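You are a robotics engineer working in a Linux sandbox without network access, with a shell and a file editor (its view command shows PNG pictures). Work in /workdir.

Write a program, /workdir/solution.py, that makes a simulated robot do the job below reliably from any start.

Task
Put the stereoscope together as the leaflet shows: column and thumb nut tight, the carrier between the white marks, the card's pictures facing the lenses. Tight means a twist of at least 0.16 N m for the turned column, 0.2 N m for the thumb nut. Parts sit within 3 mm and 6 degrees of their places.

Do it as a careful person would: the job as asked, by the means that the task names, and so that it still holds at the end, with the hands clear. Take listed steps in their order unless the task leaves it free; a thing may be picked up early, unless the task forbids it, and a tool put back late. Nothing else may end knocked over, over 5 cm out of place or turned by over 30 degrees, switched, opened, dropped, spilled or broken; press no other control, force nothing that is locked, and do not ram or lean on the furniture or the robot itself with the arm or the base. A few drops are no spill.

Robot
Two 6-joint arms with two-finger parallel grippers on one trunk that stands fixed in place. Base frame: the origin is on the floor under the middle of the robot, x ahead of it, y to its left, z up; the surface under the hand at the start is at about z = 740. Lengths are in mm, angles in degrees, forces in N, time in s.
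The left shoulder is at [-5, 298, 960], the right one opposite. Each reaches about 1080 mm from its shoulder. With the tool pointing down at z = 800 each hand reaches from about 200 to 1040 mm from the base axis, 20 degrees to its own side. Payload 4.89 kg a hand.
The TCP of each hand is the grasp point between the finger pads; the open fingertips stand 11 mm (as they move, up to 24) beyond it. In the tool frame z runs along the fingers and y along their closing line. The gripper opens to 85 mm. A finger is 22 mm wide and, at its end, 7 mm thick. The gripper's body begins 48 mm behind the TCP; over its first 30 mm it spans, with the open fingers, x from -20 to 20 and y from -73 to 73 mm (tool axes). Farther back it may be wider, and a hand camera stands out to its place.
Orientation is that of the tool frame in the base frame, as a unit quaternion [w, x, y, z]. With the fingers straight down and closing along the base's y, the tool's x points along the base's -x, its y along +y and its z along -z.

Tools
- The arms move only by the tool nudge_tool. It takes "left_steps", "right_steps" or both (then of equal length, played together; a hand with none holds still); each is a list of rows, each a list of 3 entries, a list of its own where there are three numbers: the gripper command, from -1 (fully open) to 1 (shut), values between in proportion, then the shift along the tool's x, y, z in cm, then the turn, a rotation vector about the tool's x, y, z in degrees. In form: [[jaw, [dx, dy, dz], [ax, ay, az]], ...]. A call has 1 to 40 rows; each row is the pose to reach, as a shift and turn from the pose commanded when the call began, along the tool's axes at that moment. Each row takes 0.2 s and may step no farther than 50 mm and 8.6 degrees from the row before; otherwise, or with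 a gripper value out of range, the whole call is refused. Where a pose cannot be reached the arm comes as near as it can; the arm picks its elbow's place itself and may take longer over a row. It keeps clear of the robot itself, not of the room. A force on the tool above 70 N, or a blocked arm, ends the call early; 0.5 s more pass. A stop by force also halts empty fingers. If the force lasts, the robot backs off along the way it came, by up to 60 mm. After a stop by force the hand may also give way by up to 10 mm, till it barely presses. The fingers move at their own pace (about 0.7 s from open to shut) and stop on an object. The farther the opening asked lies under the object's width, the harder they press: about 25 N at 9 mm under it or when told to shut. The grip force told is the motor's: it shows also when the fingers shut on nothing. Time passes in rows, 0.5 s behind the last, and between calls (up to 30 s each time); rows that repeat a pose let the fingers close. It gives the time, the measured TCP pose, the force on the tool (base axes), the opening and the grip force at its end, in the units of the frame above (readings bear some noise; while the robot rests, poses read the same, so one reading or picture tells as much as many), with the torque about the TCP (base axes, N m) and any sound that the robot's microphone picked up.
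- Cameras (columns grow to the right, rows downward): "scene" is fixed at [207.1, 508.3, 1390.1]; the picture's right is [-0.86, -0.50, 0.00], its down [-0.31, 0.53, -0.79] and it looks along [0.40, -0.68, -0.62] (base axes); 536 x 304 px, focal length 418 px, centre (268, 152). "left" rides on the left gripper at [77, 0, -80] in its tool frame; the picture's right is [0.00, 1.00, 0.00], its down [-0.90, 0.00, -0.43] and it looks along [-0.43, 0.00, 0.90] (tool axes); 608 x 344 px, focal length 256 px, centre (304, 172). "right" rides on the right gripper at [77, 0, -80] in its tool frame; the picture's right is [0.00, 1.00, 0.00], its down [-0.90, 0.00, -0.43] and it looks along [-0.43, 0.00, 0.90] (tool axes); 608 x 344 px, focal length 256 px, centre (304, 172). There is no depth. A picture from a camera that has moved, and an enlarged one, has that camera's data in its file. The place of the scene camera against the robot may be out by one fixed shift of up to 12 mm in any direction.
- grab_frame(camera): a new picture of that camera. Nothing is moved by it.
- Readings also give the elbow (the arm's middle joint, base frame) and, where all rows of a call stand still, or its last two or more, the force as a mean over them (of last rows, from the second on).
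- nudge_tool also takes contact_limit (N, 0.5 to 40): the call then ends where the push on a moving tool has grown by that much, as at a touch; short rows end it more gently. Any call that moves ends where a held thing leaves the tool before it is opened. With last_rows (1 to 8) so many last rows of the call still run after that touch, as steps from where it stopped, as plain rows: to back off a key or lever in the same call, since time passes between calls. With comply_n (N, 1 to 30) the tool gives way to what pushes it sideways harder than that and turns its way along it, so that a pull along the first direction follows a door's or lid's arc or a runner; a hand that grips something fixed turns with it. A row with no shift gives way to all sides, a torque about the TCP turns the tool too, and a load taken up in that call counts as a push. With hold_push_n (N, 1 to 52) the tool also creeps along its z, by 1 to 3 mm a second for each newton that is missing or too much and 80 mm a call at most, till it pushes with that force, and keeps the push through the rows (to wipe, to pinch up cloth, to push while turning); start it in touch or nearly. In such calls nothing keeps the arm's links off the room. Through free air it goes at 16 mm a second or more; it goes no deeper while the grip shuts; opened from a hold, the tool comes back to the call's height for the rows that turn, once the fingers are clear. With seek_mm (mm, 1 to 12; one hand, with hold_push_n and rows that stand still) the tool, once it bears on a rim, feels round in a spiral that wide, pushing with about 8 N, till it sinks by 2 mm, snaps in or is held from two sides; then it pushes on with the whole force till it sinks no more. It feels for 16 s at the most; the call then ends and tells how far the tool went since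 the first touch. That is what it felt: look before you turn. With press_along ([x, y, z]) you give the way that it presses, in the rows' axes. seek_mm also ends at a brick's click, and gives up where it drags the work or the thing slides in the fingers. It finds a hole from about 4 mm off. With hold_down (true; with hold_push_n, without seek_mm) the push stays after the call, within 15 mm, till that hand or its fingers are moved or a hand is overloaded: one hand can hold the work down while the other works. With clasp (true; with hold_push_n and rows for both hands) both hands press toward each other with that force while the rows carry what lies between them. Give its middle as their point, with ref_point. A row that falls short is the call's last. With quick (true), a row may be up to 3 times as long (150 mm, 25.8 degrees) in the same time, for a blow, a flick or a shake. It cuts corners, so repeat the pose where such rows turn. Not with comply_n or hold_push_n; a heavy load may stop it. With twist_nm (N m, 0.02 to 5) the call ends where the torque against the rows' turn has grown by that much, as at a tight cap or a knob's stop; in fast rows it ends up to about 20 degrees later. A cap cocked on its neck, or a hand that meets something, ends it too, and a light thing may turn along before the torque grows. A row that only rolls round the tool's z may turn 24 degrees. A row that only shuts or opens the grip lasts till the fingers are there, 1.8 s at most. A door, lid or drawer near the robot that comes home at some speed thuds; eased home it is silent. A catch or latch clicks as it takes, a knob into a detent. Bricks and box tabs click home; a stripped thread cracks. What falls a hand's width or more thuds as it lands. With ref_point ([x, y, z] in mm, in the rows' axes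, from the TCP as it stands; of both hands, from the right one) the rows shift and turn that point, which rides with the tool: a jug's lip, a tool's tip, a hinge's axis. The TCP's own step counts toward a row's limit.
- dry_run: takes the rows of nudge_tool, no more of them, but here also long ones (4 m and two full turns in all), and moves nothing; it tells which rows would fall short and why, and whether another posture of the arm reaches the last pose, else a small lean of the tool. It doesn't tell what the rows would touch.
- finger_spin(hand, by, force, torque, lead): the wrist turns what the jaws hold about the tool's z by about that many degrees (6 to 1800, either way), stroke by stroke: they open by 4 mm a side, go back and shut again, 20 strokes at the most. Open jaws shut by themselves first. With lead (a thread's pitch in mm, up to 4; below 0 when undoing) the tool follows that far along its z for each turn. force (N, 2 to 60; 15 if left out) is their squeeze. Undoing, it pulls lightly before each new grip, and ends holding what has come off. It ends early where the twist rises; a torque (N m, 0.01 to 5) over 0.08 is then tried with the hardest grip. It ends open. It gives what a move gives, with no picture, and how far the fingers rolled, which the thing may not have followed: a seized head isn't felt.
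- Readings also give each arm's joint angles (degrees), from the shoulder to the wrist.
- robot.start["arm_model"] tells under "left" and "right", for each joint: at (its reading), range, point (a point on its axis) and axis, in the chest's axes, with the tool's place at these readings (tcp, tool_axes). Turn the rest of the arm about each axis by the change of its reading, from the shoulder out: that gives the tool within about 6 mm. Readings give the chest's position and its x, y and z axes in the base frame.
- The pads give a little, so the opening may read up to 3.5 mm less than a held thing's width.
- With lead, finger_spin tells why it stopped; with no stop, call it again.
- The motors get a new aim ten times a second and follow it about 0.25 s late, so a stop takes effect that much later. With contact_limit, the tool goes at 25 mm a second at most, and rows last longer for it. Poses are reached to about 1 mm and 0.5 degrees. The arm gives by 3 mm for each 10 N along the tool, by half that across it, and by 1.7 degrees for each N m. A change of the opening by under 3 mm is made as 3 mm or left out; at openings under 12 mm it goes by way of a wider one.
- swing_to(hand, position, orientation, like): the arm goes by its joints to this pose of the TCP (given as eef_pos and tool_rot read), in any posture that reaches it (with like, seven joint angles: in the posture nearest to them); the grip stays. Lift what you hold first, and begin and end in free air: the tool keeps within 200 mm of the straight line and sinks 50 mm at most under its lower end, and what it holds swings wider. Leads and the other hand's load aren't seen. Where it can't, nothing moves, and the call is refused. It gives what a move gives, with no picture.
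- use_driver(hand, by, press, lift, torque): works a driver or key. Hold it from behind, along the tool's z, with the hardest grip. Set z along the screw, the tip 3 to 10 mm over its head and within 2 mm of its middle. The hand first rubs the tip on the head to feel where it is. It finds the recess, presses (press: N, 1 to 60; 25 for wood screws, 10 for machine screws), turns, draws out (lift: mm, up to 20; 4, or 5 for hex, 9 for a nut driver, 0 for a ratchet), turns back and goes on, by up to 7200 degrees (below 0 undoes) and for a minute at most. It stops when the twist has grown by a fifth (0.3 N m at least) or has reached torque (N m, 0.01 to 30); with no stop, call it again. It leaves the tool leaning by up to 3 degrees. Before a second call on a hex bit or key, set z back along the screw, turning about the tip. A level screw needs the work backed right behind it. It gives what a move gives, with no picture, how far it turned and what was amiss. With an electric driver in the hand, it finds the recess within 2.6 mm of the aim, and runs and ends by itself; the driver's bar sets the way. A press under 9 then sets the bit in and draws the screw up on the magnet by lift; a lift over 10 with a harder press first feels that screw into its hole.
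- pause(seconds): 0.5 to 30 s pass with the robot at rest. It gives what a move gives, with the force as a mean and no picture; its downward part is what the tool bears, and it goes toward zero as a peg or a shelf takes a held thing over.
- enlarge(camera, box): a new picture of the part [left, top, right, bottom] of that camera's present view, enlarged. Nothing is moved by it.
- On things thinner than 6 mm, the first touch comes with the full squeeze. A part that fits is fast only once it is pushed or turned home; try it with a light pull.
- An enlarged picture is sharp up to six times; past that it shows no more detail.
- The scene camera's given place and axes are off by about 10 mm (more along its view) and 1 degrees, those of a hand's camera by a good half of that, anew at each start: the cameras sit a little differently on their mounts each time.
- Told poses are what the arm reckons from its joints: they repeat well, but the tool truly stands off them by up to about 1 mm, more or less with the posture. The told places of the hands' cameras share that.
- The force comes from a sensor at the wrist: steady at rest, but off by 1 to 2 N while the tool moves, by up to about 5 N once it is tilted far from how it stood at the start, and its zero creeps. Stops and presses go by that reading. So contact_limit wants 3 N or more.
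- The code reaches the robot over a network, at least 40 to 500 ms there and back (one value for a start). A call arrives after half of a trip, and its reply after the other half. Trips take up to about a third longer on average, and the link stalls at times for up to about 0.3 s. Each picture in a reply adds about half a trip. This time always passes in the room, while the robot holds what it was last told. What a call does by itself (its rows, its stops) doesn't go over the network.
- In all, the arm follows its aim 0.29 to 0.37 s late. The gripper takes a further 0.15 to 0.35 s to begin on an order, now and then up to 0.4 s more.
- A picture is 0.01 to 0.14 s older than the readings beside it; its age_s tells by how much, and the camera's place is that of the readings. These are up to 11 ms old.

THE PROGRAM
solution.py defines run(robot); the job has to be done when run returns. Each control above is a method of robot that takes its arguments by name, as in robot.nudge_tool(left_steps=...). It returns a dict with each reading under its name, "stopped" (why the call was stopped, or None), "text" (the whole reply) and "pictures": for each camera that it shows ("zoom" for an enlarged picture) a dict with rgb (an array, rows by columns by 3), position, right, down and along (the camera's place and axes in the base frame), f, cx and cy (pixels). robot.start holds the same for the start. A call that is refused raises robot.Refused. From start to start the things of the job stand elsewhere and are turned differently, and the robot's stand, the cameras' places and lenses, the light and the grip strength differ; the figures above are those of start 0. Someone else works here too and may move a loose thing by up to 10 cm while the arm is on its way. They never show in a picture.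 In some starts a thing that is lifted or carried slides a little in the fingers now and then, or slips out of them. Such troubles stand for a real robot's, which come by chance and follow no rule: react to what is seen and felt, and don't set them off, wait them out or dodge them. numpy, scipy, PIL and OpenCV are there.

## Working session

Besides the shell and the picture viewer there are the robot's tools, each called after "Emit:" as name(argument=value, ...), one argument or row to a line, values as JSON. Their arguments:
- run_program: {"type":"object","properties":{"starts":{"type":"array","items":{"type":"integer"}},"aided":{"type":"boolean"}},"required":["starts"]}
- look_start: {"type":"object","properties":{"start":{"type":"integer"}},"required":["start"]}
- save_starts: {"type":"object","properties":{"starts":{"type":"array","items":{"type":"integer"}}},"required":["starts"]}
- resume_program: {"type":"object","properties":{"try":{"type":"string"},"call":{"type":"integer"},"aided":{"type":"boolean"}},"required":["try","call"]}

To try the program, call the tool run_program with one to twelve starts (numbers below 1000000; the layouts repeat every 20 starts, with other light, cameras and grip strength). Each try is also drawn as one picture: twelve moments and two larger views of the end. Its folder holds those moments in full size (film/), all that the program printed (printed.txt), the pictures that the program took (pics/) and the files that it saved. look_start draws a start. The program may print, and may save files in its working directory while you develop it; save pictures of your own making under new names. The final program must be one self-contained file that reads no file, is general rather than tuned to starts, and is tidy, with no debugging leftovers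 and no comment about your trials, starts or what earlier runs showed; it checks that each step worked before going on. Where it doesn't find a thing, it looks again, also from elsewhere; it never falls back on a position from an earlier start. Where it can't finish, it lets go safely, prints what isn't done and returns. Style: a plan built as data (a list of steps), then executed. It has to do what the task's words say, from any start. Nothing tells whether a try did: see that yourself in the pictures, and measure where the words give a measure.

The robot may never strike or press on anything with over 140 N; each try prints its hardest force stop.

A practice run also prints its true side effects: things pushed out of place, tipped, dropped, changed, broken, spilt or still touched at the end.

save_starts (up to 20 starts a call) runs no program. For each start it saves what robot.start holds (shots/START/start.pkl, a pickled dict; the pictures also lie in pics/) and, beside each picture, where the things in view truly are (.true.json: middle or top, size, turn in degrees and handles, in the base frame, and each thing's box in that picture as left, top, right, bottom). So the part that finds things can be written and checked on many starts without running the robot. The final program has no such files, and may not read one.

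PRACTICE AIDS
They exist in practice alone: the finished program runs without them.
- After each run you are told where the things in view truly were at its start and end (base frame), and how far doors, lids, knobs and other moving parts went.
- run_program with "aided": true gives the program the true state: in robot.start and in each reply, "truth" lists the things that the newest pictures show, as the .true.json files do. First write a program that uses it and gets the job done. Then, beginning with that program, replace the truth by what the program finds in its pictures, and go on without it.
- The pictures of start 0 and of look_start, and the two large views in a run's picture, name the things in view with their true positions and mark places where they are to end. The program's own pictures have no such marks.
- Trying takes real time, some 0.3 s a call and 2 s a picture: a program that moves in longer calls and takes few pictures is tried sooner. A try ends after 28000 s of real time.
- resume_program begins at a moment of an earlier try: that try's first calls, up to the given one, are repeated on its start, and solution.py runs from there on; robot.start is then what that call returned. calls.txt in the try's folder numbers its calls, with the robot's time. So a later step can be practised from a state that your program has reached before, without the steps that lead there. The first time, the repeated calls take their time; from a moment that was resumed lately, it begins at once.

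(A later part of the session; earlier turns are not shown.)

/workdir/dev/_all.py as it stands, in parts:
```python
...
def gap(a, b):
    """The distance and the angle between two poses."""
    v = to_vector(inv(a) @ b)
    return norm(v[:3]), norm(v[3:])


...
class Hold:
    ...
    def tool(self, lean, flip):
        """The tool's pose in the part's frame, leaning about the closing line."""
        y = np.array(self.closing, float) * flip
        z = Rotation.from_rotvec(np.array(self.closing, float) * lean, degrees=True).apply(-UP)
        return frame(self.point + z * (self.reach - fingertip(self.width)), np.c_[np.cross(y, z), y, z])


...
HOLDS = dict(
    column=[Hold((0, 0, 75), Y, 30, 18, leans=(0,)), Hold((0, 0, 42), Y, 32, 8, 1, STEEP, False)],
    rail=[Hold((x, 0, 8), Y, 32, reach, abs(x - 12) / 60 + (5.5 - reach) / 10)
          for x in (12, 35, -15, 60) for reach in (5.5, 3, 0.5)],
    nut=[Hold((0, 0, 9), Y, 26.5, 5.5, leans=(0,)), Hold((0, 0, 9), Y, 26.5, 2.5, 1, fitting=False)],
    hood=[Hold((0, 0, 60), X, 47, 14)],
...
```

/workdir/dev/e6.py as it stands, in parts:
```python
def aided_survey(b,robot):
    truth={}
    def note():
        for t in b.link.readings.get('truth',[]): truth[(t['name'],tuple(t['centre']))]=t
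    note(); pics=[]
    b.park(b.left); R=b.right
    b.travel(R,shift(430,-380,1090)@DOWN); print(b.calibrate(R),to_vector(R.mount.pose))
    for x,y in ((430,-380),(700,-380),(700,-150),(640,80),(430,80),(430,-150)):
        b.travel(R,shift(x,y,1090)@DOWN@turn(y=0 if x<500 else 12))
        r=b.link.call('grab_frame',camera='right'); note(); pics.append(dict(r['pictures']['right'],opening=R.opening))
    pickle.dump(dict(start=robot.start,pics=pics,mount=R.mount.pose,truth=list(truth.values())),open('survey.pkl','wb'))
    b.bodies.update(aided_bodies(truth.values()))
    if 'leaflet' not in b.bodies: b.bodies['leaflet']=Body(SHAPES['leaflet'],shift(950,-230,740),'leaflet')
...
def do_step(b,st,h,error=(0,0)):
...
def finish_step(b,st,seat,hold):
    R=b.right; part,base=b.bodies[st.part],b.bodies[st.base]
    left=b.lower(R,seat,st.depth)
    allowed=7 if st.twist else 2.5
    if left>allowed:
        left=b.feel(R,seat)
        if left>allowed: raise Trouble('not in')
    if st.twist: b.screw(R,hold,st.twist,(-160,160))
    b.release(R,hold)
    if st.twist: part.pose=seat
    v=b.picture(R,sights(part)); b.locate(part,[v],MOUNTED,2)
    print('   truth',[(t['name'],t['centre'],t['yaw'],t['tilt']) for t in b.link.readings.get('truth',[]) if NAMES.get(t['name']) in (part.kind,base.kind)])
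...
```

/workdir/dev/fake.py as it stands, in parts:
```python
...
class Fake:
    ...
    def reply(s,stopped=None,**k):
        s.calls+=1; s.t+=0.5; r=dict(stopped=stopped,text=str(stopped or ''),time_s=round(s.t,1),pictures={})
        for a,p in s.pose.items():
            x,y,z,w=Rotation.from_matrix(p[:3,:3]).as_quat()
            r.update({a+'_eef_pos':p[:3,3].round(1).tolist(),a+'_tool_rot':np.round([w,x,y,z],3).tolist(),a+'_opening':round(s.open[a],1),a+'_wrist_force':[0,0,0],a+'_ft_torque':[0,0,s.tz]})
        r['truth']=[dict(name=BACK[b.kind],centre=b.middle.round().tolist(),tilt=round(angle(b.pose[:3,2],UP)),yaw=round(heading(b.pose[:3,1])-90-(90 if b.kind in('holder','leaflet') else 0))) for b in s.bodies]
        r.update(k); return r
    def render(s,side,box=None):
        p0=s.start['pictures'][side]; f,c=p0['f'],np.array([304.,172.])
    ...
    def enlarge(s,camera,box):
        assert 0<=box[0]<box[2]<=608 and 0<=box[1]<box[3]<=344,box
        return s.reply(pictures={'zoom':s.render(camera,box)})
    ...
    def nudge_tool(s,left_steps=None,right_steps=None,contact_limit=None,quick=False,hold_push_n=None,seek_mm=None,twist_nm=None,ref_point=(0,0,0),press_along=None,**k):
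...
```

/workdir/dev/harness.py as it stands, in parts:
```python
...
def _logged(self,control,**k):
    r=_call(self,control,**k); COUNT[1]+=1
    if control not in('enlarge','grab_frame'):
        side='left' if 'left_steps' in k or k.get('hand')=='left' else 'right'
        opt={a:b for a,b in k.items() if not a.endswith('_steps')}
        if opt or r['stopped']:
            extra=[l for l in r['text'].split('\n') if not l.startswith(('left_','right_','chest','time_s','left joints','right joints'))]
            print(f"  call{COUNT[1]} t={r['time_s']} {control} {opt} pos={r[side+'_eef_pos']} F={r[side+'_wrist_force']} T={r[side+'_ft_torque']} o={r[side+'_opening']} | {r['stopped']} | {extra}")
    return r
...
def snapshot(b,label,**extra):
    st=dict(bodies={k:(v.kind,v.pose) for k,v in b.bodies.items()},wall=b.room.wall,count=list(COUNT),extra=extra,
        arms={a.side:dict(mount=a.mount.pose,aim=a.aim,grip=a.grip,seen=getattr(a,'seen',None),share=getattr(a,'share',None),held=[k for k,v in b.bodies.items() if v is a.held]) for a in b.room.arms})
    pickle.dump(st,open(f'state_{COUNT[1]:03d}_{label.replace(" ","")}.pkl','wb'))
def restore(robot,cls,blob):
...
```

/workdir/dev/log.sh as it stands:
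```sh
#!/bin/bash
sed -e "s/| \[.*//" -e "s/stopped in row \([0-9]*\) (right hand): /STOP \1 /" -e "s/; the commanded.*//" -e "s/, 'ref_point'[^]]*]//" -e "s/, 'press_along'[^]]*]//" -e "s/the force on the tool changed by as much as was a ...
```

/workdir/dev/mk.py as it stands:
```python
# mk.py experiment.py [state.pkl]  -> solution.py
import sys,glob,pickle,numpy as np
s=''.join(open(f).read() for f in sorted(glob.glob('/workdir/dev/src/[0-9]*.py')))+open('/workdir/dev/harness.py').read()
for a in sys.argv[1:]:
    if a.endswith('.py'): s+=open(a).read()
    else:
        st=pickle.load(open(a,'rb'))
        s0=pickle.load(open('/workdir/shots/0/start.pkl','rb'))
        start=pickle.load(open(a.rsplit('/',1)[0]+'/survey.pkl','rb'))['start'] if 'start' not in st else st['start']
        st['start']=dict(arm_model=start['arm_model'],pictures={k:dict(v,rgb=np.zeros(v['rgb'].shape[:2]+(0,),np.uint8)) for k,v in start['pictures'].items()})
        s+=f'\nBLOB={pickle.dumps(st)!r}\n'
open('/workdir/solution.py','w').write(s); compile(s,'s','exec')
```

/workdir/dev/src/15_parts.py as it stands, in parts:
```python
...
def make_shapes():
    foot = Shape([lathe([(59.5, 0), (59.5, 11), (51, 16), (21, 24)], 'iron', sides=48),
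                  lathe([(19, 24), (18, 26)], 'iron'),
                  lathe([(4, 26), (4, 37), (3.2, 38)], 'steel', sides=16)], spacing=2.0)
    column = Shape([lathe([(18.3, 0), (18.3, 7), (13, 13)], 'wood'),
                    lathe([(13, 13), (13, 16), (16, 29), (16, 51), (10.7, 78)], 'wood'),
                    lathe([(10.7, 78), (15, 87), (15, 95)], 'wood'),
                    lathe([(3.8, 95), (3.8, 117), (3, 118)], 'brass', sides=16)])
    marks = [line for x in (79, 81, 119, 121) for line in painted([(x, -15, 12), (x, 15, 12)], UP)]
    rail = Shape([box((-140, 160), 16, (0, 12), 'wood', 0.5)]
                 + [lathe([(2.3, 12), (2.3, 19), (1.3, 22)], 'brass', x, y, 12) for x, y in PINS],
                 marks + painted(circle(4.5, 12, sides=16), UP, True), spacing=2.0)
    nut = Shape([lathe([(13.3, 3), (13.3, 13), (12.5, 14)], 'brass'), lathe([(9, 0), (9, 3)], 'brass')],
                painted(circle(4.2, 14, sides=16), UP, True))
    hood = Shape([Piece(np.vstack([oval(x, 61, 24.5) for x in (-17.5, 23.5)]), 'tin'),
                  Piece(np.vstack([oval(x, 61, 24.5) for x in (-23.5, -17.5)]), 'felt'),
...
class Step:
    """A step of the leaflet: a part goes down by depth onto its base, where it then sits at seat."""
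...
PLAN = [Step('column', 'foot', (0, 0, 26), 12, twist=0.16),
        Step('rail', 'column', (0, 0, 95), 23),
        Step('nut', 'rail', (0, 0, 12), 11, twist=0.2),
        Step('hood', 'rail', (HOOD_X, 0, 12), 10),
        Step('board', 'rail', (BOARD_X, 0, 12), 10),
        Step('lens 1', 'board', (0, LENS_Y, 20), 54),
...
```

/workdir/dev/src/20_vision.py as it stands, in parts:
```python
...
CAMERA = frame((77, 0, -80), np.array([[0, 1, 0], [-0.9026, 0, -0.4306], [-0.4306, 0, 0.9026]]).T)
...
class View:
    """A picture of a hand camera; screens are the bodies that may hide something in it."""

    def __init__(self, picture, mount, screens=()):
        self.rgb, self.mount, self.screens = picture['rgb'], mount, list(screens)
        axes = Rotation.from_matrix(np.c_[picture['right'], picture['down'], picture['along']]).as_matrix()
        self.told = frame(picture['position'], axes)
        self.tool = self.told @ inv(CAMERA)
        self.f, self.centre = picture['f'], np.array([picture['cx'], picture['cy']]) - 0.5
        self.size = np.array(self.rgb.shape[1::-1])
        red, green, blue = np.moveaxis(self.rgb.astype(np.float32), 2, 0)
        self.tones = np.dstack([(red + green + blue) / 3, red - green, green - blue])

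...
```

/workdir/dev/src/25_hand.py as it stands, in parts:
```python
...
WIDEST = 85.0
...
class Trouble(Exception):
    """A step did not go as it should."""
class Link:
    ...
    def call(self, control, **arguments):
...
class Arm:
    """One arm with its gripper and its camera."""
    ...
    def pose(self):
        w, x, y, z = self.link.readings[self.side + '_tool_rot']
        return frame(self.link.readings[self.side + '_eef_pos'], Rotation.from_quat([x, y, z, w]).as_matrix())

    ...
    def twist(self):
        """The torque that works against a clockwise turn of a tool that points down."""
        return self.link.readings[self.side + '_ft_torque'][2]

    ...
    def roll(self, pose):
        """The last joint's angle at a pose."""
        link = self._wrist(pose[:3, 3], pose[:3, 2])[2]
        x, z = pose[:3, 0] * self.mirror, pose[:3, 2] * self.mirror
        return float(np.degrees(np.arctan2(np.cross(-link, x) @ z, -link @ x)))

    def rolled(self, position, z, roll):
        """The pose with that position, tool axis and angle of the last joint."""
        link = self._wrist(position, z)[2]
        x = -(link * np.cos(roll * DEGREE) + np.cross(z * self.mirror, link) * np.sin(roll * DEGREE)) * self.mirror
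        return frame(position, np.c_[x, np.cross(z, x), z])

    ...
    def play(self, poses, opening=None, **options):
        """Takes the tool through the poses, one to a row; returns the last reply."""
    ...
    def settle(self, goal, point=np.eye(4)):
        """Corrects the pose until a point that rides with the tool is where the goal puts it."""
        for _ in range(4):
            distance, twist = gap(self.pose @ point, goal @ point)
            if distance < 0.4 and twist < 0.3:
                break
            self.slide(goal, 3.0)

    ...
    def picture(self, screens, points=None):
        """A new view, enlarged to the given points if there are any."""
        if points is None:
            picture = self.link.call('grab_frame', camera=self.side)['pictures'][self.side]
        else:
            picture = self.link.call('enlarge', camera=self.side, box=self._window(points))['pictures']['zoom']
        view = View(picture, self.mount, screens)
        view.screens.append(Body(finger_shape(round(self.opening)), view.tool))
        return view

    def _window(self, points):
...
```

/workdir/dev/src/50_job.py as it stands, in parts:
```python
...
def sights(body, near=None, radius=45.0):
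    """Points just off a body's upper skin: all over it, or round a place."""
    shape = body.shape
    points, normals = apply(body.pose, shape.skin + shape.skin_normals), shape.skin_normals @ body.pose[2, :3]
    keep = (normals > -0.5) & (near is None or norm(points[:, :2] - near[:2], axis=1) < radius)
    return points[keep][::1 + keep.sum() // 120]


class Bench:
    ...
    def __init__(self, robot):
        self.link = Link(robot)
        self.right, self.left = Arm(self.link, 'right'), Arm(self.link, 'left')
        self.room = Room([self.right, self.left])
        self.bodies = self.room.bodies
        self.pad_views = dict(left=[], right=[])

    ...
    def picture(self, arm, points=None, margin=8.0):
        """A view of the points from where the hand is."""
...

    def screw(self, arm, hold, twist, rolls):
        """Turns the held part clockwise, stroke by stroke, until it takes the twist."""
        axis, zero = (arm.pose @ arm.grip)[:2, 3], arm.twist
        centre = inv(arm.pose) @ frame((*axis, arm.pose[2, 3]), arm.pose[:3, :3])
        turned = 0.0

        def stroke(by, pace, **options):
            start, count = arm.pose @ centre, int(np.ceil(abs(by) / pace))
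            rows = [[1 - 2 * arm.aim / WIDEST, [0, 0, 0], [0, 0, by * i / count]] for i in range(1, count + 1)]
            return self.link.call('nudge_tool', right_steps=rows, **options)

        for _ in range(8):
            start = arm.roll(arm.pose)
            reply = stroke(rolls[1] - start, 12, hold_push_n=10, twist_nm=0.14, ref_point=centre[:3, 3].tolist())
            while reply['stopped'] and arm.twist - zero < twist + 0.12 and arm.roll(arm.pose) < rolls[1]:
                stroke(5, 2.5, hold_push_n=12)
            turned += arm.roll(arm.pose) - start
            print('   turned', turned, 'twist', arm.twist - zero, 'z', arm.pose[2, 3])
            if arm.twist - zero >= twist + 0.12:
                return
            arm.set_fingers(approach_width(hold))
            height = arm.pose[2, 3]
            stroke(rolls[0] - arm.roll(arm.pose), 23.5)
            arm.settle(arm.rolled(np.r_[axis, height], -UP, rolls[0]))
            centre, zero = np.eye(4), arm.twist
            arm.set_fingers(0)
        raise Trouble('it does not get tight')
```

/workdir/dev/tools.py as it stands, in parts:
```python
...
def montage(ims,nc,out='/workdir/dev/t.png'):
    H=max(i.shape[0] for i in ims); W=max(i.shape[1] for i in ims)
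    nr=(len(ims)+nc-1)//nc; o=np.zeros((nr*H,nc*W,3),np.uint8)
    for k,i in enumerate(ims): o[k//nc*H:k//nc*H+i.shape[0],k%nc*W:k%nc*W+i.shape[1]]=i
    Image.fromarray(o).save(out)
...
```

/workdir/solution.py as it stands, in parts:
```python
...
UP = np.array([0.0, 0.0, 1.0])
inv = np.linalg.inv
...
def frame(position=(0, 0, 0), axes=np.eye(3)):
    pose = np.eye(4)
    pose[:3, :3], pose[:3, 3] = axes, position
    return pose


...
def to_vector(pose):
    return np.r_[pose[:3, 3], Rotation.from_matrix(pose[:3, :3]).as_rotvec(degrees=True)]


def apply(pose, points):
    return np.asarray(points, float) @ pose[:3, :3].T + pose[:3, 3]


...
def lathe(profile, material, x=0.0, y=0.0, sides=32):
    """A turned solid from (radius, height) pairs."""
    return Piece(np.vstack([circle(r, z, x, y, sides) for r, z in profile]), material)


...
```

```bash
cd /workdir && python3 - <<'EOF'
p='dev/src/20_vision.py'; s=open(p).read()
s=s.replace('''    def __init__(self, picture, mount, screens=()):''','''    def __init__(self, picture, tcp, mount, screens=()):''')
s=s.replace('''        self.told = frame(picture['position'], axes)
        self.tool = self.told @ inv(CAMERA)
''','''        self.tool = frame(tcp, axes @ CAMERA[:3, :3].T)
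        self.told = self.tool @ CAMERA
''')
open(p,'w').write(s)
p='dev/src/25_hand.py'; s=open(p).read()
s=s.replace("View(picture, self.mount, screens)","View(picture, self.pose[:3, 3], self.mount, screens)")
open(p,'w').write(s)
p='dev/src/15_parts.py'; s=open(p).read()
s=s.replace("lathe([(10.7, 78), (15, 87), (15, 95)], 'wood')","lathe([(10.7, 78), (15, 86), (15, 94)], 'wood')").replace("[(3.8, 95), (3.8, 117)","[(3.8, 94), (3.8, 117)")
s=s.replace("Step('rail', 'column', (0, 0, 95), 23)","Step('rail', 'column', (0, 0, 94), 24)").replace("Step('nut', 'rail', (0, 0, 12), 11,","Step('nut', 'rail', (0, 0, 12), 12,")
open(p,'w').write(s)
p='dev/src/50_job.py'; s=open(p).read()
i=s.index('    def screw')
s=s[:i]+'''    def screw(self, arm, hold, seat, twist, rolls):
        """Turns the held part clockwise, stroke by stroke, until it takes the twist."""
        axis, zero, turned = (arm.pose @ arm.grip)[:2, 3], arm.twist, 0.0
        centre = apply(inv(arm.pose), np.r_[axis, arm.pose[2, 3]])

        def stroke(by, pace, **options):
            count = int(np.ceil(abs(by) / pace))
            rows = [[1, [0, 0, 0], [0, 0, by * i / count]] for i in range(1, count + 1)]
            return self.link.call('nudge_tool', right_steps=rows, ref_point=centre.tolist(), **options)

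        for _ in range(12):
            start, height = arm.roll(arm.pose), (arm.pose @ arm.grip)[2, 3] - seat[2, 3]
            reply = stroke(rolls[1] - start, 23.5 if height > 2.8 else 12, hold_push_n=10, twist_nm=0.14)
            while reply['stopped'] and arm.twist - zero < twist + 0.12 and arm.roll(arm.pose) < rolls[1]:
                stroke(5, 2.5, hold_push_n=12)
            turned += arm.roll(arm.pose) - start
            print('   turned', turned, 'twist', arm.twist - zero, 'z', arm.pose[2, 3], 'height', height)
            if arm.twist - zero >= twist + 0.12:
                return
            jaw, by = 1 - 2 * (hold.width + 9) / WIDEST, rolls[0] - arm.roll(arm.pose)
            count = int(np.ceil(abs(by) / 23.5))
            rows = [[jaw, [0, 0, 0], [0, 0, by * i / count]] for i in range(count + 1)]
            self.link.call('nudge_tool', right_steps=rows)
            zero, centre = arm.twist, np.zeros(3)
            arm.play([arm.rolled(np.r_[axis, arm.pose[2, 3]], -UP, arm.roll(arm.pose))] * 2, 0)
        raise Trouble('it does not get tight')
'''
open(p,'w').write(s)
p='dev/e6.py'; s=open(p).read()
s=s.replace("allowed=7 if st.twist else 2.5","allowed=st.depth-2.5 if st.twist else 2.5").replace("b.screw(R,hold,st.twist,","b.screw(R,hold,seat,st.twist,")
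s=s.replace("dict(r['pictures']['right'],opening=R.opening)","dict(r['pictures']['right'],opening=R.opening,tcp=R.pose[:3,3])")
open(p,'w').write(s)
p='dev/harness.py'; s=open(p).read()
s=s.replace("        if opt or r['stopped']:","        if True:")
s=s.replace("""F={r[side+'_wrist_force']}""","""{'miss='+str(to_vector(inv(GOAL[0])@Arm(self,side).pose)) if GOAL[0] is not None else ''} F={r[side+'_wrist_force']}""")
s=s.replace("    return r\nLink.call=_logged","    GOAL[0]=None\n    return r\nLink.call=_logged\nGOAL=[None]; _play=Arm.play\ndef _lplay(self,poses,*a,**k):\n    GOAL[0]=poses[-1]; return _play(self,poses,*a,**k)\nArm.play=_lplay\n_picture=Arm.picture\ndef _lpic(self,*a,**k):\n    v=_picture(self,*a,**k); TCPS[COUNT[1]]=(self.side,v.tool,self.opening,v.mount.pose); pickle.dump(TCPS,open('tcps.pkl','wb')); return v\nTCPS={}; Arm.picture=_lpic")
open(p,'w').write(s)
EOF
cat > dev/r1.py <<'EOF'
def run(robot):
    b,ex=restore(robot,Bench,BLOB)
    for st in PLAN[2:5]:
        snapshot(b,'before_'+st.part,h=ex['h'])
        do_step(b,st,ex['h'])
EOF
python3 dev/mk.py dev/e6.py && python3 dev/fake.py 1 /workdir/solution.py 2>&1 | cut -c1-200 | grep  'turned [0-9]\|FAKE\|Error' ; python3 dev/mk.py dev/e6.py dev/r1.py runs/015_start1/state_108_before_nut.pkl
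```

```text
   turned 319.9256692754122 twist 0.03 z 849.2 height 3.5283430361374712
   turned 639.8636600899649 twist 0.03 z 847.8 height 2.228343036137403
   turned 959.8016516593109 twist 0.03 z 846.5 height 0.8283430361374258
   turned 1059.5641544791406 twist 0.33 z 846.2 height -0.17165696386257423
   turned 319.918480230643 twist 0.03 z 901.5 height 3.2265892016396265
FAKE: hand hits nut call 98
   turned 331.80980548086575 twist 0.48 z 901.4 height 2.026585323348286
FAKE END 1 placed 10 sim 548 calls 271 pics 91 cpu 57 ['hand hits nut']
```

Emit:
resume_program(
  try="runs/015_start1",
  call=108,
  aided=true,
)

```text
start 1: the program ran to its end; ended at 458 s after 108 calls; force stops 0; side effects: none; picture: runs/016_start1/film.png
truly, at the start (base frame, mm): iron foot middle [572.0, -172.0, 759.0], turned -26.0 degrees; slide rail middle [912.0, -205.0, 751.0], turned -90.0 degrees; eye hood middle [574.0, 179.0, 771.0], turned 109.0 degrees; lens board middle [798.0, -88.0, 777.0], turned -51.0 degrees; framed lens middle [737.0, -399.0, 779.0], turned -11.0 degrees; framed lens middle [719.0, -487.0, 779.0], turned -11.0 degrees; dividing fin middle [748.0, -218.0, 770.0], turned 87.0 degrees; card carrier middle [827.0, 80.0, 769.0], turned -27.0 degrees; stereo card middle [797.0, -457.0, 790.0], turned -11.0 degrees; turned column middle [632.0, -306.0, 799.0], turned -74.0 degrees; thumb nut middle [534.0, -302.0, 747.0], turned -98.0 degrees; new wheel middle [655.0, 325.0, 764.0], turned -90.0 degrees; peg board middle [730.0, 325.0, 752.0], turned -90.0 degrees; corroded wheel middle [805.0, 325.0, 764.0], turned -90.0 degrees
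truly, at the end (base frame, mm): iron foot middle [572.0, -171.0, 759.0], turned -26.0 degrees; slide rail middle [568.0, -180.0, 871.0], turned -114.0 degrees; eye hood middle [509.0, -53.0, 771.0], turned -66.0 degrees; lens board middle [517.0, -96.0, 800.0], turned -73.0 degrees; framed lens middle [737.0, -399.0, 779.0], turned -11.0 degrees; framed lens middle [719.0, -487.0, 779.0], turned -11.0 degrees; dividing fin middle [748.0, -218.0, 770.0], turned 87.0 degrees; card carrier middle [827.0, 80.0, 769.0], turned -27.0 degrees; stereo card middle [797.0, -457.0, 790.0], turned -11.0 degrees; turned column middle [572.0, -171.0, 825.0], turned 113.0 degrees; thumb nut middle [572.0, -171.0, 884.0], turned -25.0 degrees
2  -0.19  0.54  0.  ] F=[0.0, 0.0, 0.8] T=[-0.02, 0.03, 0.02] o=14.1 | None | []
   took board opening 14.1 miss [ 0.32  0.35 -0.08 -0.25  0.39 -0.04] force [0.  0.  0.8]
  fit#37 board n=1 share=0.75 d=[ 0.05  0.04  0.07  0.64 -0.08 -0.  ] at=[-0.99 -0.74 88.43] yaw=90.0 tilt=179.2
  call205 t=438.3 nudge_tool {} pos=[796.7, -87.6, 868.1] miss=[ 0.19  0.41 -0.4   0.04 -0.11 -0.  ] F=[0.1, 0.1, -0.6] T=[-0.01, 0.01, 0.0] o=14.1 | None | []
  call206 t=442.2 nudge_tool {'quick': False} pos=[546.7, -88.0, 982.6] miss=[ 0.21 -0.6   1.45 -0.05  0.01 -0.03] F=[0.6, 0.3, -0.5] T=[-0.04, 0.08, 0.0] o=14.1 | None | []
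  fit#38 board n=1 share=0.77 d=[ 0.    0.01 -0.09  0.03  0.08 -0.03] at=[-0.89 -0.76 88.34] yaw=90.0 tilt=179.2
   grip change [-0.02  0.09  0.09  0.08  0.03  0.03] 0.77
  fit#39 rail n=3 share=0.09 d=[-0.09 -0.1   0.05  0.    0.03 -0.01] at=[ 583.05 -164.33  859.82] yaw=-64.7 tilt=0.1
  call208 t=444.7 nudge_tool {} pos=[546.4, -87.1, 973.0] miss=[-0.1   0.48 -0.38  0.04 -0.03 -0.04] F=[-0.1, 0.0, -0.4] T=[0.0, 0.0, 0.02] o=14.1 | None | []
  call209 t=446.0 nudge_tool {} pos=[546.6, -88.0, 972.8] miss=[ 0.1  -0.42 -0.17  0.04 -0.03 -0.04] F=[-0.3, 0.2, -0.3] T=[-0.03, -0.03, 0.0] o=14.1 | None | []
  call210 t=447.4 nudge_tool {} pos=[546.2, -87.2, 972.7] miss=[ 0.12  0.47 -0.07  0.01  0.08 -0.04] F=[-0.1, -0.1, -0.5] T=[0.01, -0.03, 0.01] o=14.1 | None | []
  call211 t=448.8 nudge_tool {} pos=[546.9, -88.2, 972.5] miss=[-0.08 -0.73  0.12  0.04 -0.03 -0.04] F=[0.0, 0.3, -0.4] T=[-0.06, -0.01, 0.0] o=14.1 | None | []
  call212 t=450.2 nudge_tool {} pos=[546.3, -87.1, 972.4] miss=[-0.01  0.52  0.22  0.01  0.08 -0.04] F=[0.0, -0.2, -0.8] T=[0.03, 0.0, 0.01] o=14.1 | None | []
  call213 t=453.8 nudge_tool {'contact_limit': 3.5} pos=[546.2, -87.1, 957.1] miss=[ 0.09  0.04 -0.2   0.03 -0.11  0.  ] F=[0.1, -0.1, 0.6] T=[0.02, 0.0, 0.0] o=14.1 | None | []
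   lowered [ 0.51  0.03 -3.02 -0.03  0.04  0.04] from [ 0.5   0.11 12.27]
  call214 t=455.4 nudge_tool {} pos=[546.2, -87.1, 957.1] miss=[ 0. -0.  0.  0. -0. -0.] F=[0.2, -0.1, 0.6] T=[0.03, 0.03, 0.01] o=28.0 | None | []
  call215 t=457.5 nudge_tool {} pos=[546.8, -87.0, 1027.2] miss=[-0.14 -0.21 -0.1   0.   -0.   -0.  ] F=[-0.2, 0.0, -0.6] T=[-0.01, -0.02, 0.0] o=28.0 | None | []
  fit#40 board n=1 share=0.11 d=[ 1.14  0.48 -0.11 -0.02  0.04 -0.25] at=[547.68 -86.52 868.62] yaw=115.0 tilt=0.0
   truth [('slide rail', [568.0, -180.0, 871.0], -114.0, 0), ('lens board', [517.0, -96.0, 800.0], -73.0, 79)]
```

```bash
cd /workdir; dev/log.sh runs/016_start1 | sed -e 's/ T=\[[^,]*,[^,]*, / Tz=/' -e 's/  */ /g' | head -82 | cut -c1-150
```

```text
===== nut t 242.3 call 108
 fit#17 rail n=2 share=0.87 d=[ 0.67 -0.83 -0.1 -0.11 -0.03 -0.04] at=[ 572.28 -170.76 859.77] yaw=-60.3 tilt=0.2
0.17163282251431755 right (0, 0, 9) 5.5 lean 0.0
 fit#18 nut n=1 share=0.83 d=[-0.55 0.38 -0.06 0. 0. -0.11] at=[ 533.45 -301.62 739.94] yaw=-8.1 tilt=0.0
 call117 t=259.2 {} pos=[533.4, -301.4, 837.5] miss=[ 0. -0. -0.1 -0. 0. -0. ] F=[0.1, -0.1, 0.5] Tz=0.02] o=40.3
 fit#19 nut n=2 share=0.86 d=[-0.07 0.13 -0.24 0. 0. -0.08] at=[ 533.38 -301.49 739.7 ] yaw=-8.2 tilt=0.0
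 call119 t=264.7 {'contact_limit': 5} pos=[533.5, -301.4, 767.1] miss=[-0.1 0.11 -0.13 0.13 0.22 0.18] F=[-0.2, 0.0, 0.9] Tz=0.0] o=40.3
 call120 t=266.1 {} pos=[533.5, -301.5, 767.2] miss=[-0.11 0.01 -0.23 -0.13 -0.23 0.18] F=[-0.3, 0.3, 0.6] Tz=-0.01] o=40.3
 call121 t=267.5 {} pos=[533.3, -301.4, 767.1] miss=[ 0.1 0.08 -0.13 0.14 0.33 -0.29] F=[-0.2, 0.2, 0.4] Tz=-0.01] o=40.3
 call122 t=268.8 {} pos=[533.6, -301.6, 766.3] miss=[-0.23 -0.07 0.67 -0.13 -0.23 0.18] F=[-0.5, 0.3, 0.2] Tz=0.0] o=40.3
 call123 t=270.1 {} pos=[533.6, -301.5, 767.2] miss=[-0.21 0.03 -0.23 -0.13 -0.23 0.18] F=[-0.1, 0.1, 0.0] Tz=-0.01] o=40.3
 fit#20 nut n=3 share=0.88 d=[ 0.02 -0.07 0.06 0. -0. -0.1 ] at=[ 533.41 -301.57 739.77] yaw=-8.3 tilt=0.0
 call125 t=272.6 {} pos=[533.5, -301.5, 767.2] miss=[ 0.1 -0.01 -0. -0. 0. -0.47] F=[-0.1, 0.2, 0.0] Tz=-0.01] o=26.9
 took nut opening 26.9 miss [-0.08 0.08 -0.17 -0.16 -0.23 -0.36] force [-0.1 0.2 0. ]
 fit#21 nut n=1 share=0.89 d=[-0.84 -0.04 0.9 -0.08 -0.74 0.01] at=[-0.78 -0.03 28.34] yaw=-180.0 tilt=179.5
 call127 t=275.7 {} pos=[533.4, -300.9, 807.1] miss=[ 0.18 0.58 0.1 0. -0. -0. ] F=[-0.1, 0.4, -0.3] Tz=-0.01] o=26.9
 fit#22 nut n=1 share=0.85 d=[-0.11 -0.02 0.26 0.03 -0.15 0.01] at=[-0.92 -0.06 28.6 ] yaw=-180.0 tilt=179.3
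 grip change [ 0.13 -0.03 -0.26 -0.03 -0.15 -0.01] 0.85
 fit#23 rail n=3 share=0.86 d=[ 0.02 -0.01 -0.25 0.06 0.09 0.02] at=[ 572.28 -170.76 859.54] yaw=-60.3 tilt=0.1
 call131 t=287.2 {} pos=[571.8, -170.8, 913.5] miss=[-0.33 0.21 -0.03 0.11 0.1 0.06] F=[-0.1, 0.1, 0.0] Tz=0.01] o=26.9
 call132 t=289.4 {'contact_limit': 3.5} pos=[572.0, -171.0, 909.9] miss=[ 0.2 0.15 -13.9 0. -0. 0. ] F=[-0.5, -0.4, -0.5] Tz=0.01] o=26.9 | S
 lowered [ 0.06 0.33 10.93 -0.11 0.1 -0.06] from [ 0.28 0.16 14.53]
 call133 t=294.9 {'hold_push_n': 6, 'seek_mm': 3} pos=[571.1, -171.8, 906.8] miss=[-0.78 0.92 3.1 0.16 0.68 -0. ] F=[3.2, 1.6, -1.9] Tz=-0.02] o=26.9
 felt [ 0.52 1.17 7.83 -0.27 0.78 -0.06]
 call134 t=300.8 {'ref_point': [0.4522078575005253, -0.12781632215131822, 0.00498540917601531], 'hold_push_n': 10, 'twist_nm': 0.14} pos=[571.1, -171.
 turned 319.7474904279618 twist 0.05 z 905.0 height 7.8336130003563085
 call135 t=305.5 {} pos=[571.3, -172.4, 900.5] F=[-0.2, 0.0, -0.2] Tz=-0.01] o=36.0
 call136 t=307.4 {} pos=[571.0, -171.5, 901.0] miss=[-0.59 -0.15 -0.5 0.36 0.2 0.29] F=[-2.7, 2.0, 1.3] Tz=0.02] o=26.9
 call137 t=313.8 {'ref_point': [0.0, 0.0, 0.0], 'hold_push_n': 10, 'twist_nm': 0.14} pos=[571.3, -172.0, 899.4] F=[-2.8, -0.2, 9.8] Tz=0.03] o=26.9
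 turned 638.8223250636471 twist 0.04 z 899.4 height 2.0315933345283383
 call138 t=318.4 {} pos=[571.2, -172.1, 895.8] F=[0.0, 0.1, 0.1] Tz=-0.01] o=35.5
 call139 t=319.7 {} pos=[571.3, -171.7, 896.0] miss=[-0.27 0. -0.2 0.23 -0.02 0.31] F=[0.4, 1.2, 0.9] Tz=0.02] o=26.4
 call140 t=323.1 {'ref_point': [0.0, 0.0, 0.0], 'hold_push_n': 10, 'twist_nm': 0.14} pos=[572.1, -171.2, 895.3] F=[0.1, 0.2, 1.5] Tz=-0.03] o=26.4 | S
 call141 t=324.5 {'ref_point': [0.0, 0.0, 0.0], 'hold_push_n': 12} pos=[572.3, -171.1, 895.3] F=[-3.0, -1.5, 14.4] Tz=0.09] o=26.4
 call142 t=325.8 {'ref_point': [0.0, 0.0, 0.0], 'hold_push_n': 12} pos=[572.3, -171.2, 895.3] F=[-2.6, -1.3, 11.7] Tz=0.1] o=26.4
 call143 t=327.2 {'ref_point': [0.0, 0.0, 0.0], 'hold_push_n': 12} pos=[572.3, -171.2, 895.3] F=[-2.8, -1.3, 12.0] Tz=0.18] o=26.4
 call144 t=328.5 {'ref_point': [0.0, 0.0, 0.0], 'hold_push_n': 12} pos=[572.3, -171.2, 895.3] F=[-2.8, -1.0, 12.0] Tz=0.16] o=26.4
 call145 t=329.9 {'ref_point': [0.0, 0.0, 0.0], 'hold_push_n': 12} pos=[572.4, -171.2, 895.3] F=[-2.7, -1.2, 11.8] Tz=0.21] o=26.4
 call146 t=331.3 {'ref_point': [0.0, 0.0, 0.0], 'hold_push_n': 12} pos=[572.4, -171.3, 895.2] F=[-2.7, -1.3, 11.7] Tz=0.21] o=26.4
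 call147 t=332.6 {'ref_point': [0.0, 0.0, 0.0], 'hold_push_n': 12} pos=[572.4, -171.3, 895.2] F=[-2.9, -1.5, 12.0] Tz=0.25] o=26.4
 call148 t=333.9 {'ref_point': [0.0, 0.0, 0.0], 'hold_push_n': 12} pos=[572.4, -171.3, 895.2] F=[-2.6, -1.5, 11.8] Tz=0.26] o=26.4
 call149 t=335.3 {'ref_point': [0.0, 0.0, 0.0], 'hold_push_n': 12} pos=[572.4, -171.4, 895.2] F=[-2.8, -1.1, 12.0] Tz=0.25] o=26.4
 call150 t=336.7 {'ref_point': [0.0, 0.0, 0.0], 'hold_push_n': 12} pos=[572.4, -171.4, 895.2] F=[-2.5, -1.2, 11.8] Tz=0.28] o=26.4
 call151 t=338.0 {'ref_point': [0.0, 0.0, 0.0], 'hold_push_n': 12} pos=[572.4, -171.4, 895.2] F=[-2.7, -1.0, 11.8] Tz=0.29] o=26.4
 call152 t=339.3 {'ref_point': [0.0, 0.0, 0.0], 'hold_push_n': 12} pos=[572.4, -171.5, 895.2] F=[-2.8, -1.0, 12.2] Tz=0.31] o=26.4
 turned 827.1488776898004 twist 0.32 z 895.2 height -2.969614984073246
 call153 t=341.3 {} pos=[572.3, -171.5, 895.2] miss=[ 0.1 -0.03 0. 0. -0. -0. ] F=[-0.1, 0.2, 0.5] Tz=0.02] o=40.3
 call154 t=343.3 {} pos=[572.2, -171.6, 960.3] miss=[ 0.05 -0.25 4.9 -0.11 0.02 0.47] F=[-0.2, -0.2, -0.2] Tz=0.0] o=40.3
 fit#24 nut n=1 share=0.85 d=[ 1.63 -1.71 0.22 -0. 0.01 -0.16] at=[ 573.86 -172.35 871.76] yaw=172.2 tilt=0.0
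 truth [('slide rail', [570.0, -181.0, 871.0], -110.0, 0), ('thumb nut', [572.0, -171.0, 884.0], -25.0, 0)]
===== hood t 343.3 call 155
 fit#25 rail n=2 share=0.08 d=[ 5.12 1.23 -0.03 -0. -0.02 0.38] at=[ 577.34 -169.56 859.5 ] yaw=-59.9 tilt=0.1
0.6449697375606388 right (0, 0, 60) 14 lean 0.0
 fit#26 hood n=1 share=0.77 d=[-0.25 -0.41 0.02 -0.09 -0.03 0.06] at=[573.77 178.54 740.28] yaw=109.1 tilt=0.1
 call164 t=360.9 {} pos=[573.5, 179.2, 878.2] miss=[ 0. 0. -0.1 -0. -0. 0.11] F=[0.0, -0.4, 0.2] Tz=0.0] o=61.1
 fit#27 hood n=2 share=0.71 d=[-0.05 0.07 -0.1 -0.09 -0.05 -0.06] at=[573.75 178.56 740.17] yaw=109.0 tilt=0.2
 call166 t=366.3 {'contact_limit': 5} pos=[572.9, 178.4, 807.1] miss=[-0.83 0.11 0.49 -0.05 0.06 -0.11] F=[0.0, 0.0, 0.3] Tz=0.01] o=61.1
 call167 t=367.7 {} pos=[574.3, 179.1, 808.3] miss=[ 0.72 -0.1 -0.71 -0.08 -0.42 0.36] F=[0.0, 0.3, 0.0] Tz=0.01] o=61.1
 call168 t=369.0 {} pos=[573.0, 178.6, 807.4] miss=[-0.67 -0.05 0.19 -0.05 0.06 -0.11] F=[0.0, -0.1, 0.3] Tz=0.02] o=61.1
 call169 t=370.4 {} pos=[574.0, 178.8, 807.6] miss=[ 0.34 0.09 -0.01 -0.05 0.06 -0.11] F=[-0.2, -0.1, 0.4] Tz=0.01] o=61.1
 fit#28 hood n=3 share=0.67 d=[ 0.01 -0.12 0.11 -0.04 -0.05 -0.05] at=[573.78 178.41 740.28] yaw=109.0 tilt=0.3
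 call171 t=373.5 {} pos=[574.3, 178.3, 807.6] miss=[ 0.12 0.57 0. -0. 0. -0. ] F=[-0.2, 0.3, 0.1] Tz=0.02] o=46.7
 took hood opening 46.7 miss [ 0.51 0.58 0.1 0.02 0.12 -0.16] force [-0.2 0.3 0.1]
 fit#29 hood n=1 share=0.65 d=[-0.26 0.09 0.43 0.09 0.96 0.08] at=[-0.05 0.01 67.75] yaw=-89.9 tilt=179.2
 call173 t=376.4 {} pos=[574.2, 178.1, 847.4] miss=[-0.16 0.16 0.2 0.11 0.02 0. ] F=[0.0, 0.5, -0.7] Tz=0.0] o=46.7
 fit#30 hood n=1 share=0.76 d=[ 0.02 -0.1 -0.06 0.04 -0.5 -0.11] at=[-0.48 -0.12 67.69] yaw=-90.0 tilt=179.6
 grip change [ 0.14 0.43 0.07 0.5 -0.04 0.1 ] 0.76
 fit#31 rail n=3 share=0.06 d=[-0.16 0.58 0.03 0.01 0.02 -0. ] at=[ 577.18 -168.98 859.53] yaw=-59.9 tilt=0.1
 call177 t=387.7 {} pos=[517.4, -67.2, 951.4] miss=[ 0.25 0.01 -0.28 0.05 0.13 0.04] F=[0.1, 0.1, -0.2] Tz=0.02] o=46.7
 call178 t=389.0 {} pos=[517.4, -67.2, 951.5] miss=[ 0.25 0.01 -0.38 0.05 0.13 0.04] F=[0.1, 0.1, -0.2] Tz=0.01] o=46.7
 call179 t=390.3 {} pos=[517.9, -65.7, 951.0] miss=[-0.93 1.06 0.12 0.2 -0.42 0.04] F=[0.1, 0.3, -0.1] Tz=0.01] o=46.7
 call180 t=391.9 {} pos=[518.2, -67.4, 950.8] miss=[-0.34 -0.56 0.32 -0.39 0.01 0.04] F=[0.0, 0.6, -0.4] Tz=0.01] o=46.7
 call181 t=393.2 {} pos=[517.4, -66.9, 951.5] miss=[ 0.1 0.27 -0.38 0.08 0.02 0.04] F=[0.1, 0.5, -0.4] Tz=0.0] o=46.7
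 call182 t=396.8 {'contact_limit': 3.5} pos=[517.4, -67.4, 935.7] miss=[ 0.25 -0.43 0.3 -0. 0. -0. ] F=[0.6, 0.2, 0.0] Tz=0.02] o=46.7
 lowered [ 0.26 -0.38 -2.92 -0.02 -0.08 -0.04] from [-0.17 -0.13 12.88]
 call183 t=398.3 {} pos=[517.5, -67.4, 935.8] miss=[-0.09 -0.05 -0.1 -0.03 0.11 -0.47] F=[0.4, 0.6, 0.6] Tz=0.02] o=60.8
 call184 t=400.3 {} pos=[517.5, -67.2, 1005.8] miss=[ 0.21 0.11 0. -0. -0. 0. ] F=[-0.1, 0.1, -0.2] Tz=0.0] o=60.8
 fit#32 hood n=1 share=0.10 d=[ 0.55 -0.9 0.09 0.01 -0.01 1.37] at=[518.43 -68.14 868.47] yaw=-58.6 tilt=0.1
 truth [('slide rail', [570.0, -181.0, 871.0], -110.0, 0), ('eye hood', [518.0, -67.0, 771.0], -59.0, 0)]
===== board t 400.3 call 185
 fit#33 rail n=2 share=0.08 d=[ 5.24 4.35 0.23 0.04 0.03 -4.8 ] at=[ 583.15 -164.23 859.77] yaw=-64.7 tilt=0.1
0.019780933276118386 right (0, 0, 69) 5 lean 0.0
```

```bash
cd /workdir && python3 - <<'EOF'
p='dev/src/50_job.py'; s=open(p).read()
i=s.index('    def screw')
s=s[:i]+'''    def screw(self, arm, hold, seat, twist, rolls):
        """Turns the held part clockwise, stroke by stroke, until it takes the twist."""
        axis, zero, turned = (arm.pose @ arm.grip)[:2, 3], arm.twist, 0.0
        centre = apply(inv(arm.pose), np.r_[axis, arm.pose[2, 3]])
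        height, lowest = (arm.pose @ arm.grip)[2, 3] - seat[2, 3], (seat @ hold.tool(0, 1))[2, 3]

        def stroke(by, pace, **options):
            count = int(np.ceil(abs(by) / pace))
            rows = [[1, [0, 0, 0], [0, 0, by * i / count]] for i in range(1, count + 1)]
            return self.link.call('nudge_tool', right_steps=rows, ref_point=centre.tolist(), **options)

        for _ in range(12):
            start = arm.roll(arm.pose)
            reply = stroke(rolls[1] - start, 23.5 if height > 2.2 else 12, hold_push_n=8, twist_nm=0.14)
            while reply['stopped'] and arm.twist - zero < twist + 0.12 and arm.roll(arm.pose) < rolls[1]:
                stroke(5, 2.5, hold_push_n=12)
            turned += arm.roll(arm.pose) - start
            height = max(0.0, height - (arm.roll(arm.pose) - start) / 360 * 1.25)
            print('   turned', turned, 'twist', arm.twist - zero, 'z', arm.pose[2, 3], 'height', height)
            if arm.twist - zero >= twist + 0.12:
                return
            jaw, by = 1 - 2 * (hold.width + 9) / WIDEST, rolls[0] - arm.roll(arm.pose)
            count = int(np.ceil(abs(by) / 23.5))
            rows = [[jaw, [0, 0, -0.45 * (i > 0)], [0, 0, by * i / count]] for i in range(count + 1)]
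            self.link.call('nudge_tool', right_steps=rows)
            zero, centre = arm.twist, np.zeros(3)
            arm.play([arm.rolled(np.r_[axis, lowest + height], -UP, arm.roll(arm.pose))] * 2, 0)
        raise Trouble('it does not get tight')
'''
open(p,'w').write(s)
p='dev/src/25_hand.py'; s=open(p).read()
s=s.replace('''        for _ in range(4):
            distance, twist = gap(self.pose @ point, goal @ point)
            if distance < 0.4 and twist < 0.3:''','''        for _ in range(2):
            distance, twist = gap(self.pose @ point, goal @ point)
            if distance < 0.8 and twist < 0.6:''')
open(p,'w').write(s)
EOF
cat > dev/r1.py <<'EOF'
def run(robot):
    b,ex=restore(robot,Bench,BLOB); R=b.right; st=PLAN[2]
    pts=sights(b.bodies['rail'],b.bodies['rail'].pose[:3,3],30)+(25,-30,0)
    box=R._window(pts); ref=None; out=[]
    d=R.pose[:3,:3].T@np.array([0,.03,0])
    for i in range(9):
        r=robot.nudge_tool(right_steps=[[1,list(d*(1 if i<8 else -8)),[0,0,0]]]); b.link.readings.update(r)
        p=robot.enlarge(camera='right',box=box)['pictures']['zoom']; out.append((r['right_eef_pos'],r['right_joint angles'],p))
    pickle.dump(out,open('steps.pkl','wb')); COUNT[1]+=18
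    finish_step(b,st,ex['seat'],HOLDS['nut'][ex['hold']])
    snapshot(b,'before_hood',h=ex['h'])
EOF
ls runs/016_start1/*.pkl; cp runs/015_start1/survey.pkl runs/016_start1/; python3 dev/mk.py dev/e6.py dev/r1.py runs/016_start1/state_130_hover_nut.pkl
```

```text
runs/016_start1/state_108_before_nut.pkl
runs/016_start1/state_130_hover_nut.pkl
runs/016_start1/state_155_before_hood.pkl
runs/016_start1/state_176_hover_hood.pkl
runs/016_start1/state_185_before_board.pkl
runs/016_start1/state_207_hover_board.pkl
runs/016_start1/tcps.pkl
```

Emit:
resume_program(
  try="runs/016_start1",
  call=130,
  aided=true,
)

```text
start 1: the program crashed; ended at 316 s after 23 calls; force stops 0; side effects: stereo nut is still touched; picture: runs/017_start1/film.png
truly, at the start (base frame, mm): iron foot middle [572.0, -172.0, 759.0], turned -26.0 degrees; slide rail middle [912.0, -205.0, 751.0], turned -90.0 degrees; eye hood middle [574.0, 179.0, 771.0], turned 109.0 degrees; lens board middle [798.0, -88.0, 777.0], turned -51.0 degrees; framed lens middle [737.0, -399.0, 779.0], turned -11.0 degrees; framed lens middle [719.0, -487.0, 779.0], turned -11.0 degrees; dividing fin middle [748.0, -218.0, 770.0], turned 87.0 degrees; card carrier middle [827.0, 80.0, 769.0], turned -27.0 degrees; stereo card middle [797.0, -457.0, 790.0], turned -11.0 degrees; turned column middle [632.0, -306.0, 799.0], turned -74.0 degrees; thumb nut middle [534.0, -302.0, 747.0], turned -98.0 degrees; new wheel middle [655.0, 325.0, 764.0], turned -90.0 degrees; peg board middle [730.0, 325.0, 752.0], turned -90.0 degrees; corroded wheel middle [805.0, 325.0, 764.0], turned -90.0 degrees
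truly, at the end (base frame, mm): iron foot middle [572.0, -171.0, 759.0], turned -26.0 degrees; slide rail middle [578.0, -180.0, 871.0], turned -60.0 degrees; eye hood middle [574.0, 179.0, 771.0], turned 109.0 degrees; lens board middle [798.0, -88.0, 777.0], turned -51.0 degrees; framed lens middle [737.0, -399.0, 779.0], turned -11.0 degrees; framed lens middle [719.0, -487.0, 779.0], turned -11.0 degrees; dividing fin middle [748.0, -218.0, 770.0], turned 87.0 degrees; card carrier middle [827.0, 80.0, 769.0], turned -27.0 degrees; stereo card middle [797.0, -457.0, 790.0], turned -11.0 degrees; turned column middle [572.0, -172.0, 825.0], turned 120.0 degrees; thumb nut middle [572.0, -172.0, 885.0], turned 122.0 degrees; slotted holder middle [763.0, -450.0, 748.0], turned -101.0 degrees
as far along as the tool got"]
   lowered [-0.07  0.52 11.23 -0.11  0.1  -0.06] from [ 0.2   0.05 14.93]
  call151 t=310.0 nudge_tool {'hold_push_n': 6, 'seek_mm': 3, 'press_along': [0.0021289461716450363, 0.0018610787660108253, 0.9999960019790206]} pos=[571.1, -171.9, 906.6] miss=[-0.89  0.83  3.6   0.15  0.56 -0.  ] F=[2.4, 3.0, -1.4] T=[-0.18, 0.04, 0.0] o=26.9 | stopped in row 2 (right hand): it sank and bears again, or is held from two sides; the commanded pose is now the measured one | ['the right tool went since the first touch: [-0.5, -0.4, 0.0]', 'stopped in row 2 (right hand): it sank and bears again, or is held from two sides; the commanded pose is now the measured one']
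   felt [ 0.56  1.27  7.63 -0.26  0.67 -0.06]
  call152 t=315.1 nudge_tool {'ref_point': [0.39749283679441305, -0.12414752297692644, 0.003627478915177562], 'hold_push_n': 8, 'twist_nm': 0.14} pos=[571.1, -172.1, 905.1]  F=[0.6, 0.8, 7.2] T=[-0.11, -0.02, 0.06] o=26.9 | None | []
   turned 319.9121318014446 twist 0.06 z 905.1 height 6.521942511783156
Traceback (most recent call last):
  File "solution.py", line 636, in call
    reply = getattr(self.robot, control)(**arguments)
Refused: row 2 steps farther than a row can; nothing moved

The above exception was the direct cause of the following exception:

Traceback (most recent call last):
  File "solution.py", line 1259, in run
    finish_step(b,st,ex['seat'],HOLDS['nut'][ex['hold']])
    ~~~~~~~~~~~^^^^^^^^^^^^^^^^^^^^^^^^^^^^^^^^^^^^^^^^^^
  File "solution.py", line 1238, in finish_step
    if st.twist: b.screw(R,hold,seat,st.twist,(-160,160))
                 ~~~~~~~^^^^^^^^^^^^^^^^^^^^^^^^^^^^^^^^^
  File "solution.py", line 1107, in screw
    self.link.call('nudge_tool', right_steps=rows)
    ~~~~~~~~~~~~~~^^^^^^^^^^^^^^^^^^^^^^^^^^^^^^^^
  File "solution.py", line 1150, in _logged
    r=_call(self,control,**k); COUNT[1]+=1
  File "solution.py", line 638, in call
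    raise Trouble(f'{control} was refused: {refusal}') from refusal
<run_path>.Trouble: nudge_tool was refused: row 2 steps farther than a row can; nothing moved
```

```bash
cd /workdir && cat > dev/t5.py <<'EOF'
exec(open('/workdir/dev/tools.py').read())
d=pickle.load(open('runs/017_start1/steps.pkl','rb'))
g=lambda p:cv2.cvtColor(p['rgb'],cv2.COLOR_RGB2GRAY).astype(np.float32)
p0=d[0][2]; r0=np.array(d[0][0]); mm=p0['f']/150
m=np.zeros((344,608),np.uint8); m[:,:]=1
for pos,j,p in d:
    W=np.eye(2,3,dtype=np.float32); 
    a,b=g(p0),g(p)
    (dx,dy),q=cv2.phaseCorrelate(a[20:200],b[20:200],cv2.createHanningWindow((608,180),cv2.CV_32F))
    print(np.array(pos)-r0,np.array(p['position'])-p0['position'],j,'image',round(dx/mm,2),round(dy/mm,2),round(q,2))
print(p0['f'],p0['right']); montage([d[0][2]['rgb'],d[7][2]['rgb']],2)
EOF
python3 dev/t5.py
python3 - <<'EOF'
p='/workdir/dev/src/50_job.py'; s=open(p).read()
s=s.replace("rows = [[jaw, [0, 0, -0.45 * (i > 0)], [0, 0, by * i / count]] for i in range(count + 1)]","rows = [[jaw, [0, 0, 0], [0, 0, 0]]] + [[jaw, [0, 0, -0.45], [0, 0, by * i / count]] for i in range(count + 1)]")
open(p,'w').write(s)
EOF
```

```text
[0. 0. 0.] [0. 0. 0.] [12.2, 16.3, 0.0, 104.3, 120.0, 89.9, -160.0] image 0.09 0.0 1.0
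[-0.2  0.9 -0.5] [-0.5  1.2 -0.1] [12.3, 16.3, 0.0, 104.3, 120.0, 89.9, -159.9] image 0.63 -0.22 0.91
[-0.2  0.8 -0.5] [-0.5  1.2 -0.1] [12.3, 16.3, 0.0, 104.3, 120.0, 89.9, -159.9] image 0.61 -0.21 0.92
[-0.2  0.8 -0.5] [-0.5  1.2 -0.1] [12.3, 16.3, 0.0, 104.3, 120.0, 89.9, -159.9] image 0.62 -0.22 0.92
[-0.2  0.8 -0.5] [-0.5  1.2 -0.1] [12.3, 16.3, 0.0, 104.3, 120.0, 89.9, -159.9] image 0.62 -0.21 0.91
[-0.6  1.7 -0.3] [-0.7  2.  -0.2] [12.4, 16.3, 0.0, 104.3, 120.1, 89.9, -159.8] image 1.18 -0.47 0.87
[ 0.5  2.1 -0.8] [ 0.2  2.2 -0.5] [12.4, 16.5, 0.0, 104.1, 120.0, 89.9, -159.8] image 1.45 0.07 0.84
[ 0.5  2.1 -0.8] [ 0.2  2.2 -0.5] [12.4, 16.5, 0.0, 104.1, 120.0, 89.9, -159.8] image 1.45 0.09 0.84
[ 0.  -0.1 -0.7] [-0.1  0.1 -0.5] [12.2, 16.3, 0.0, 104.3, 120.1, 89.9, -160.1] image 0.09 0.13 1.06
870.2 [-0.13 -0.99  0.  ]
```

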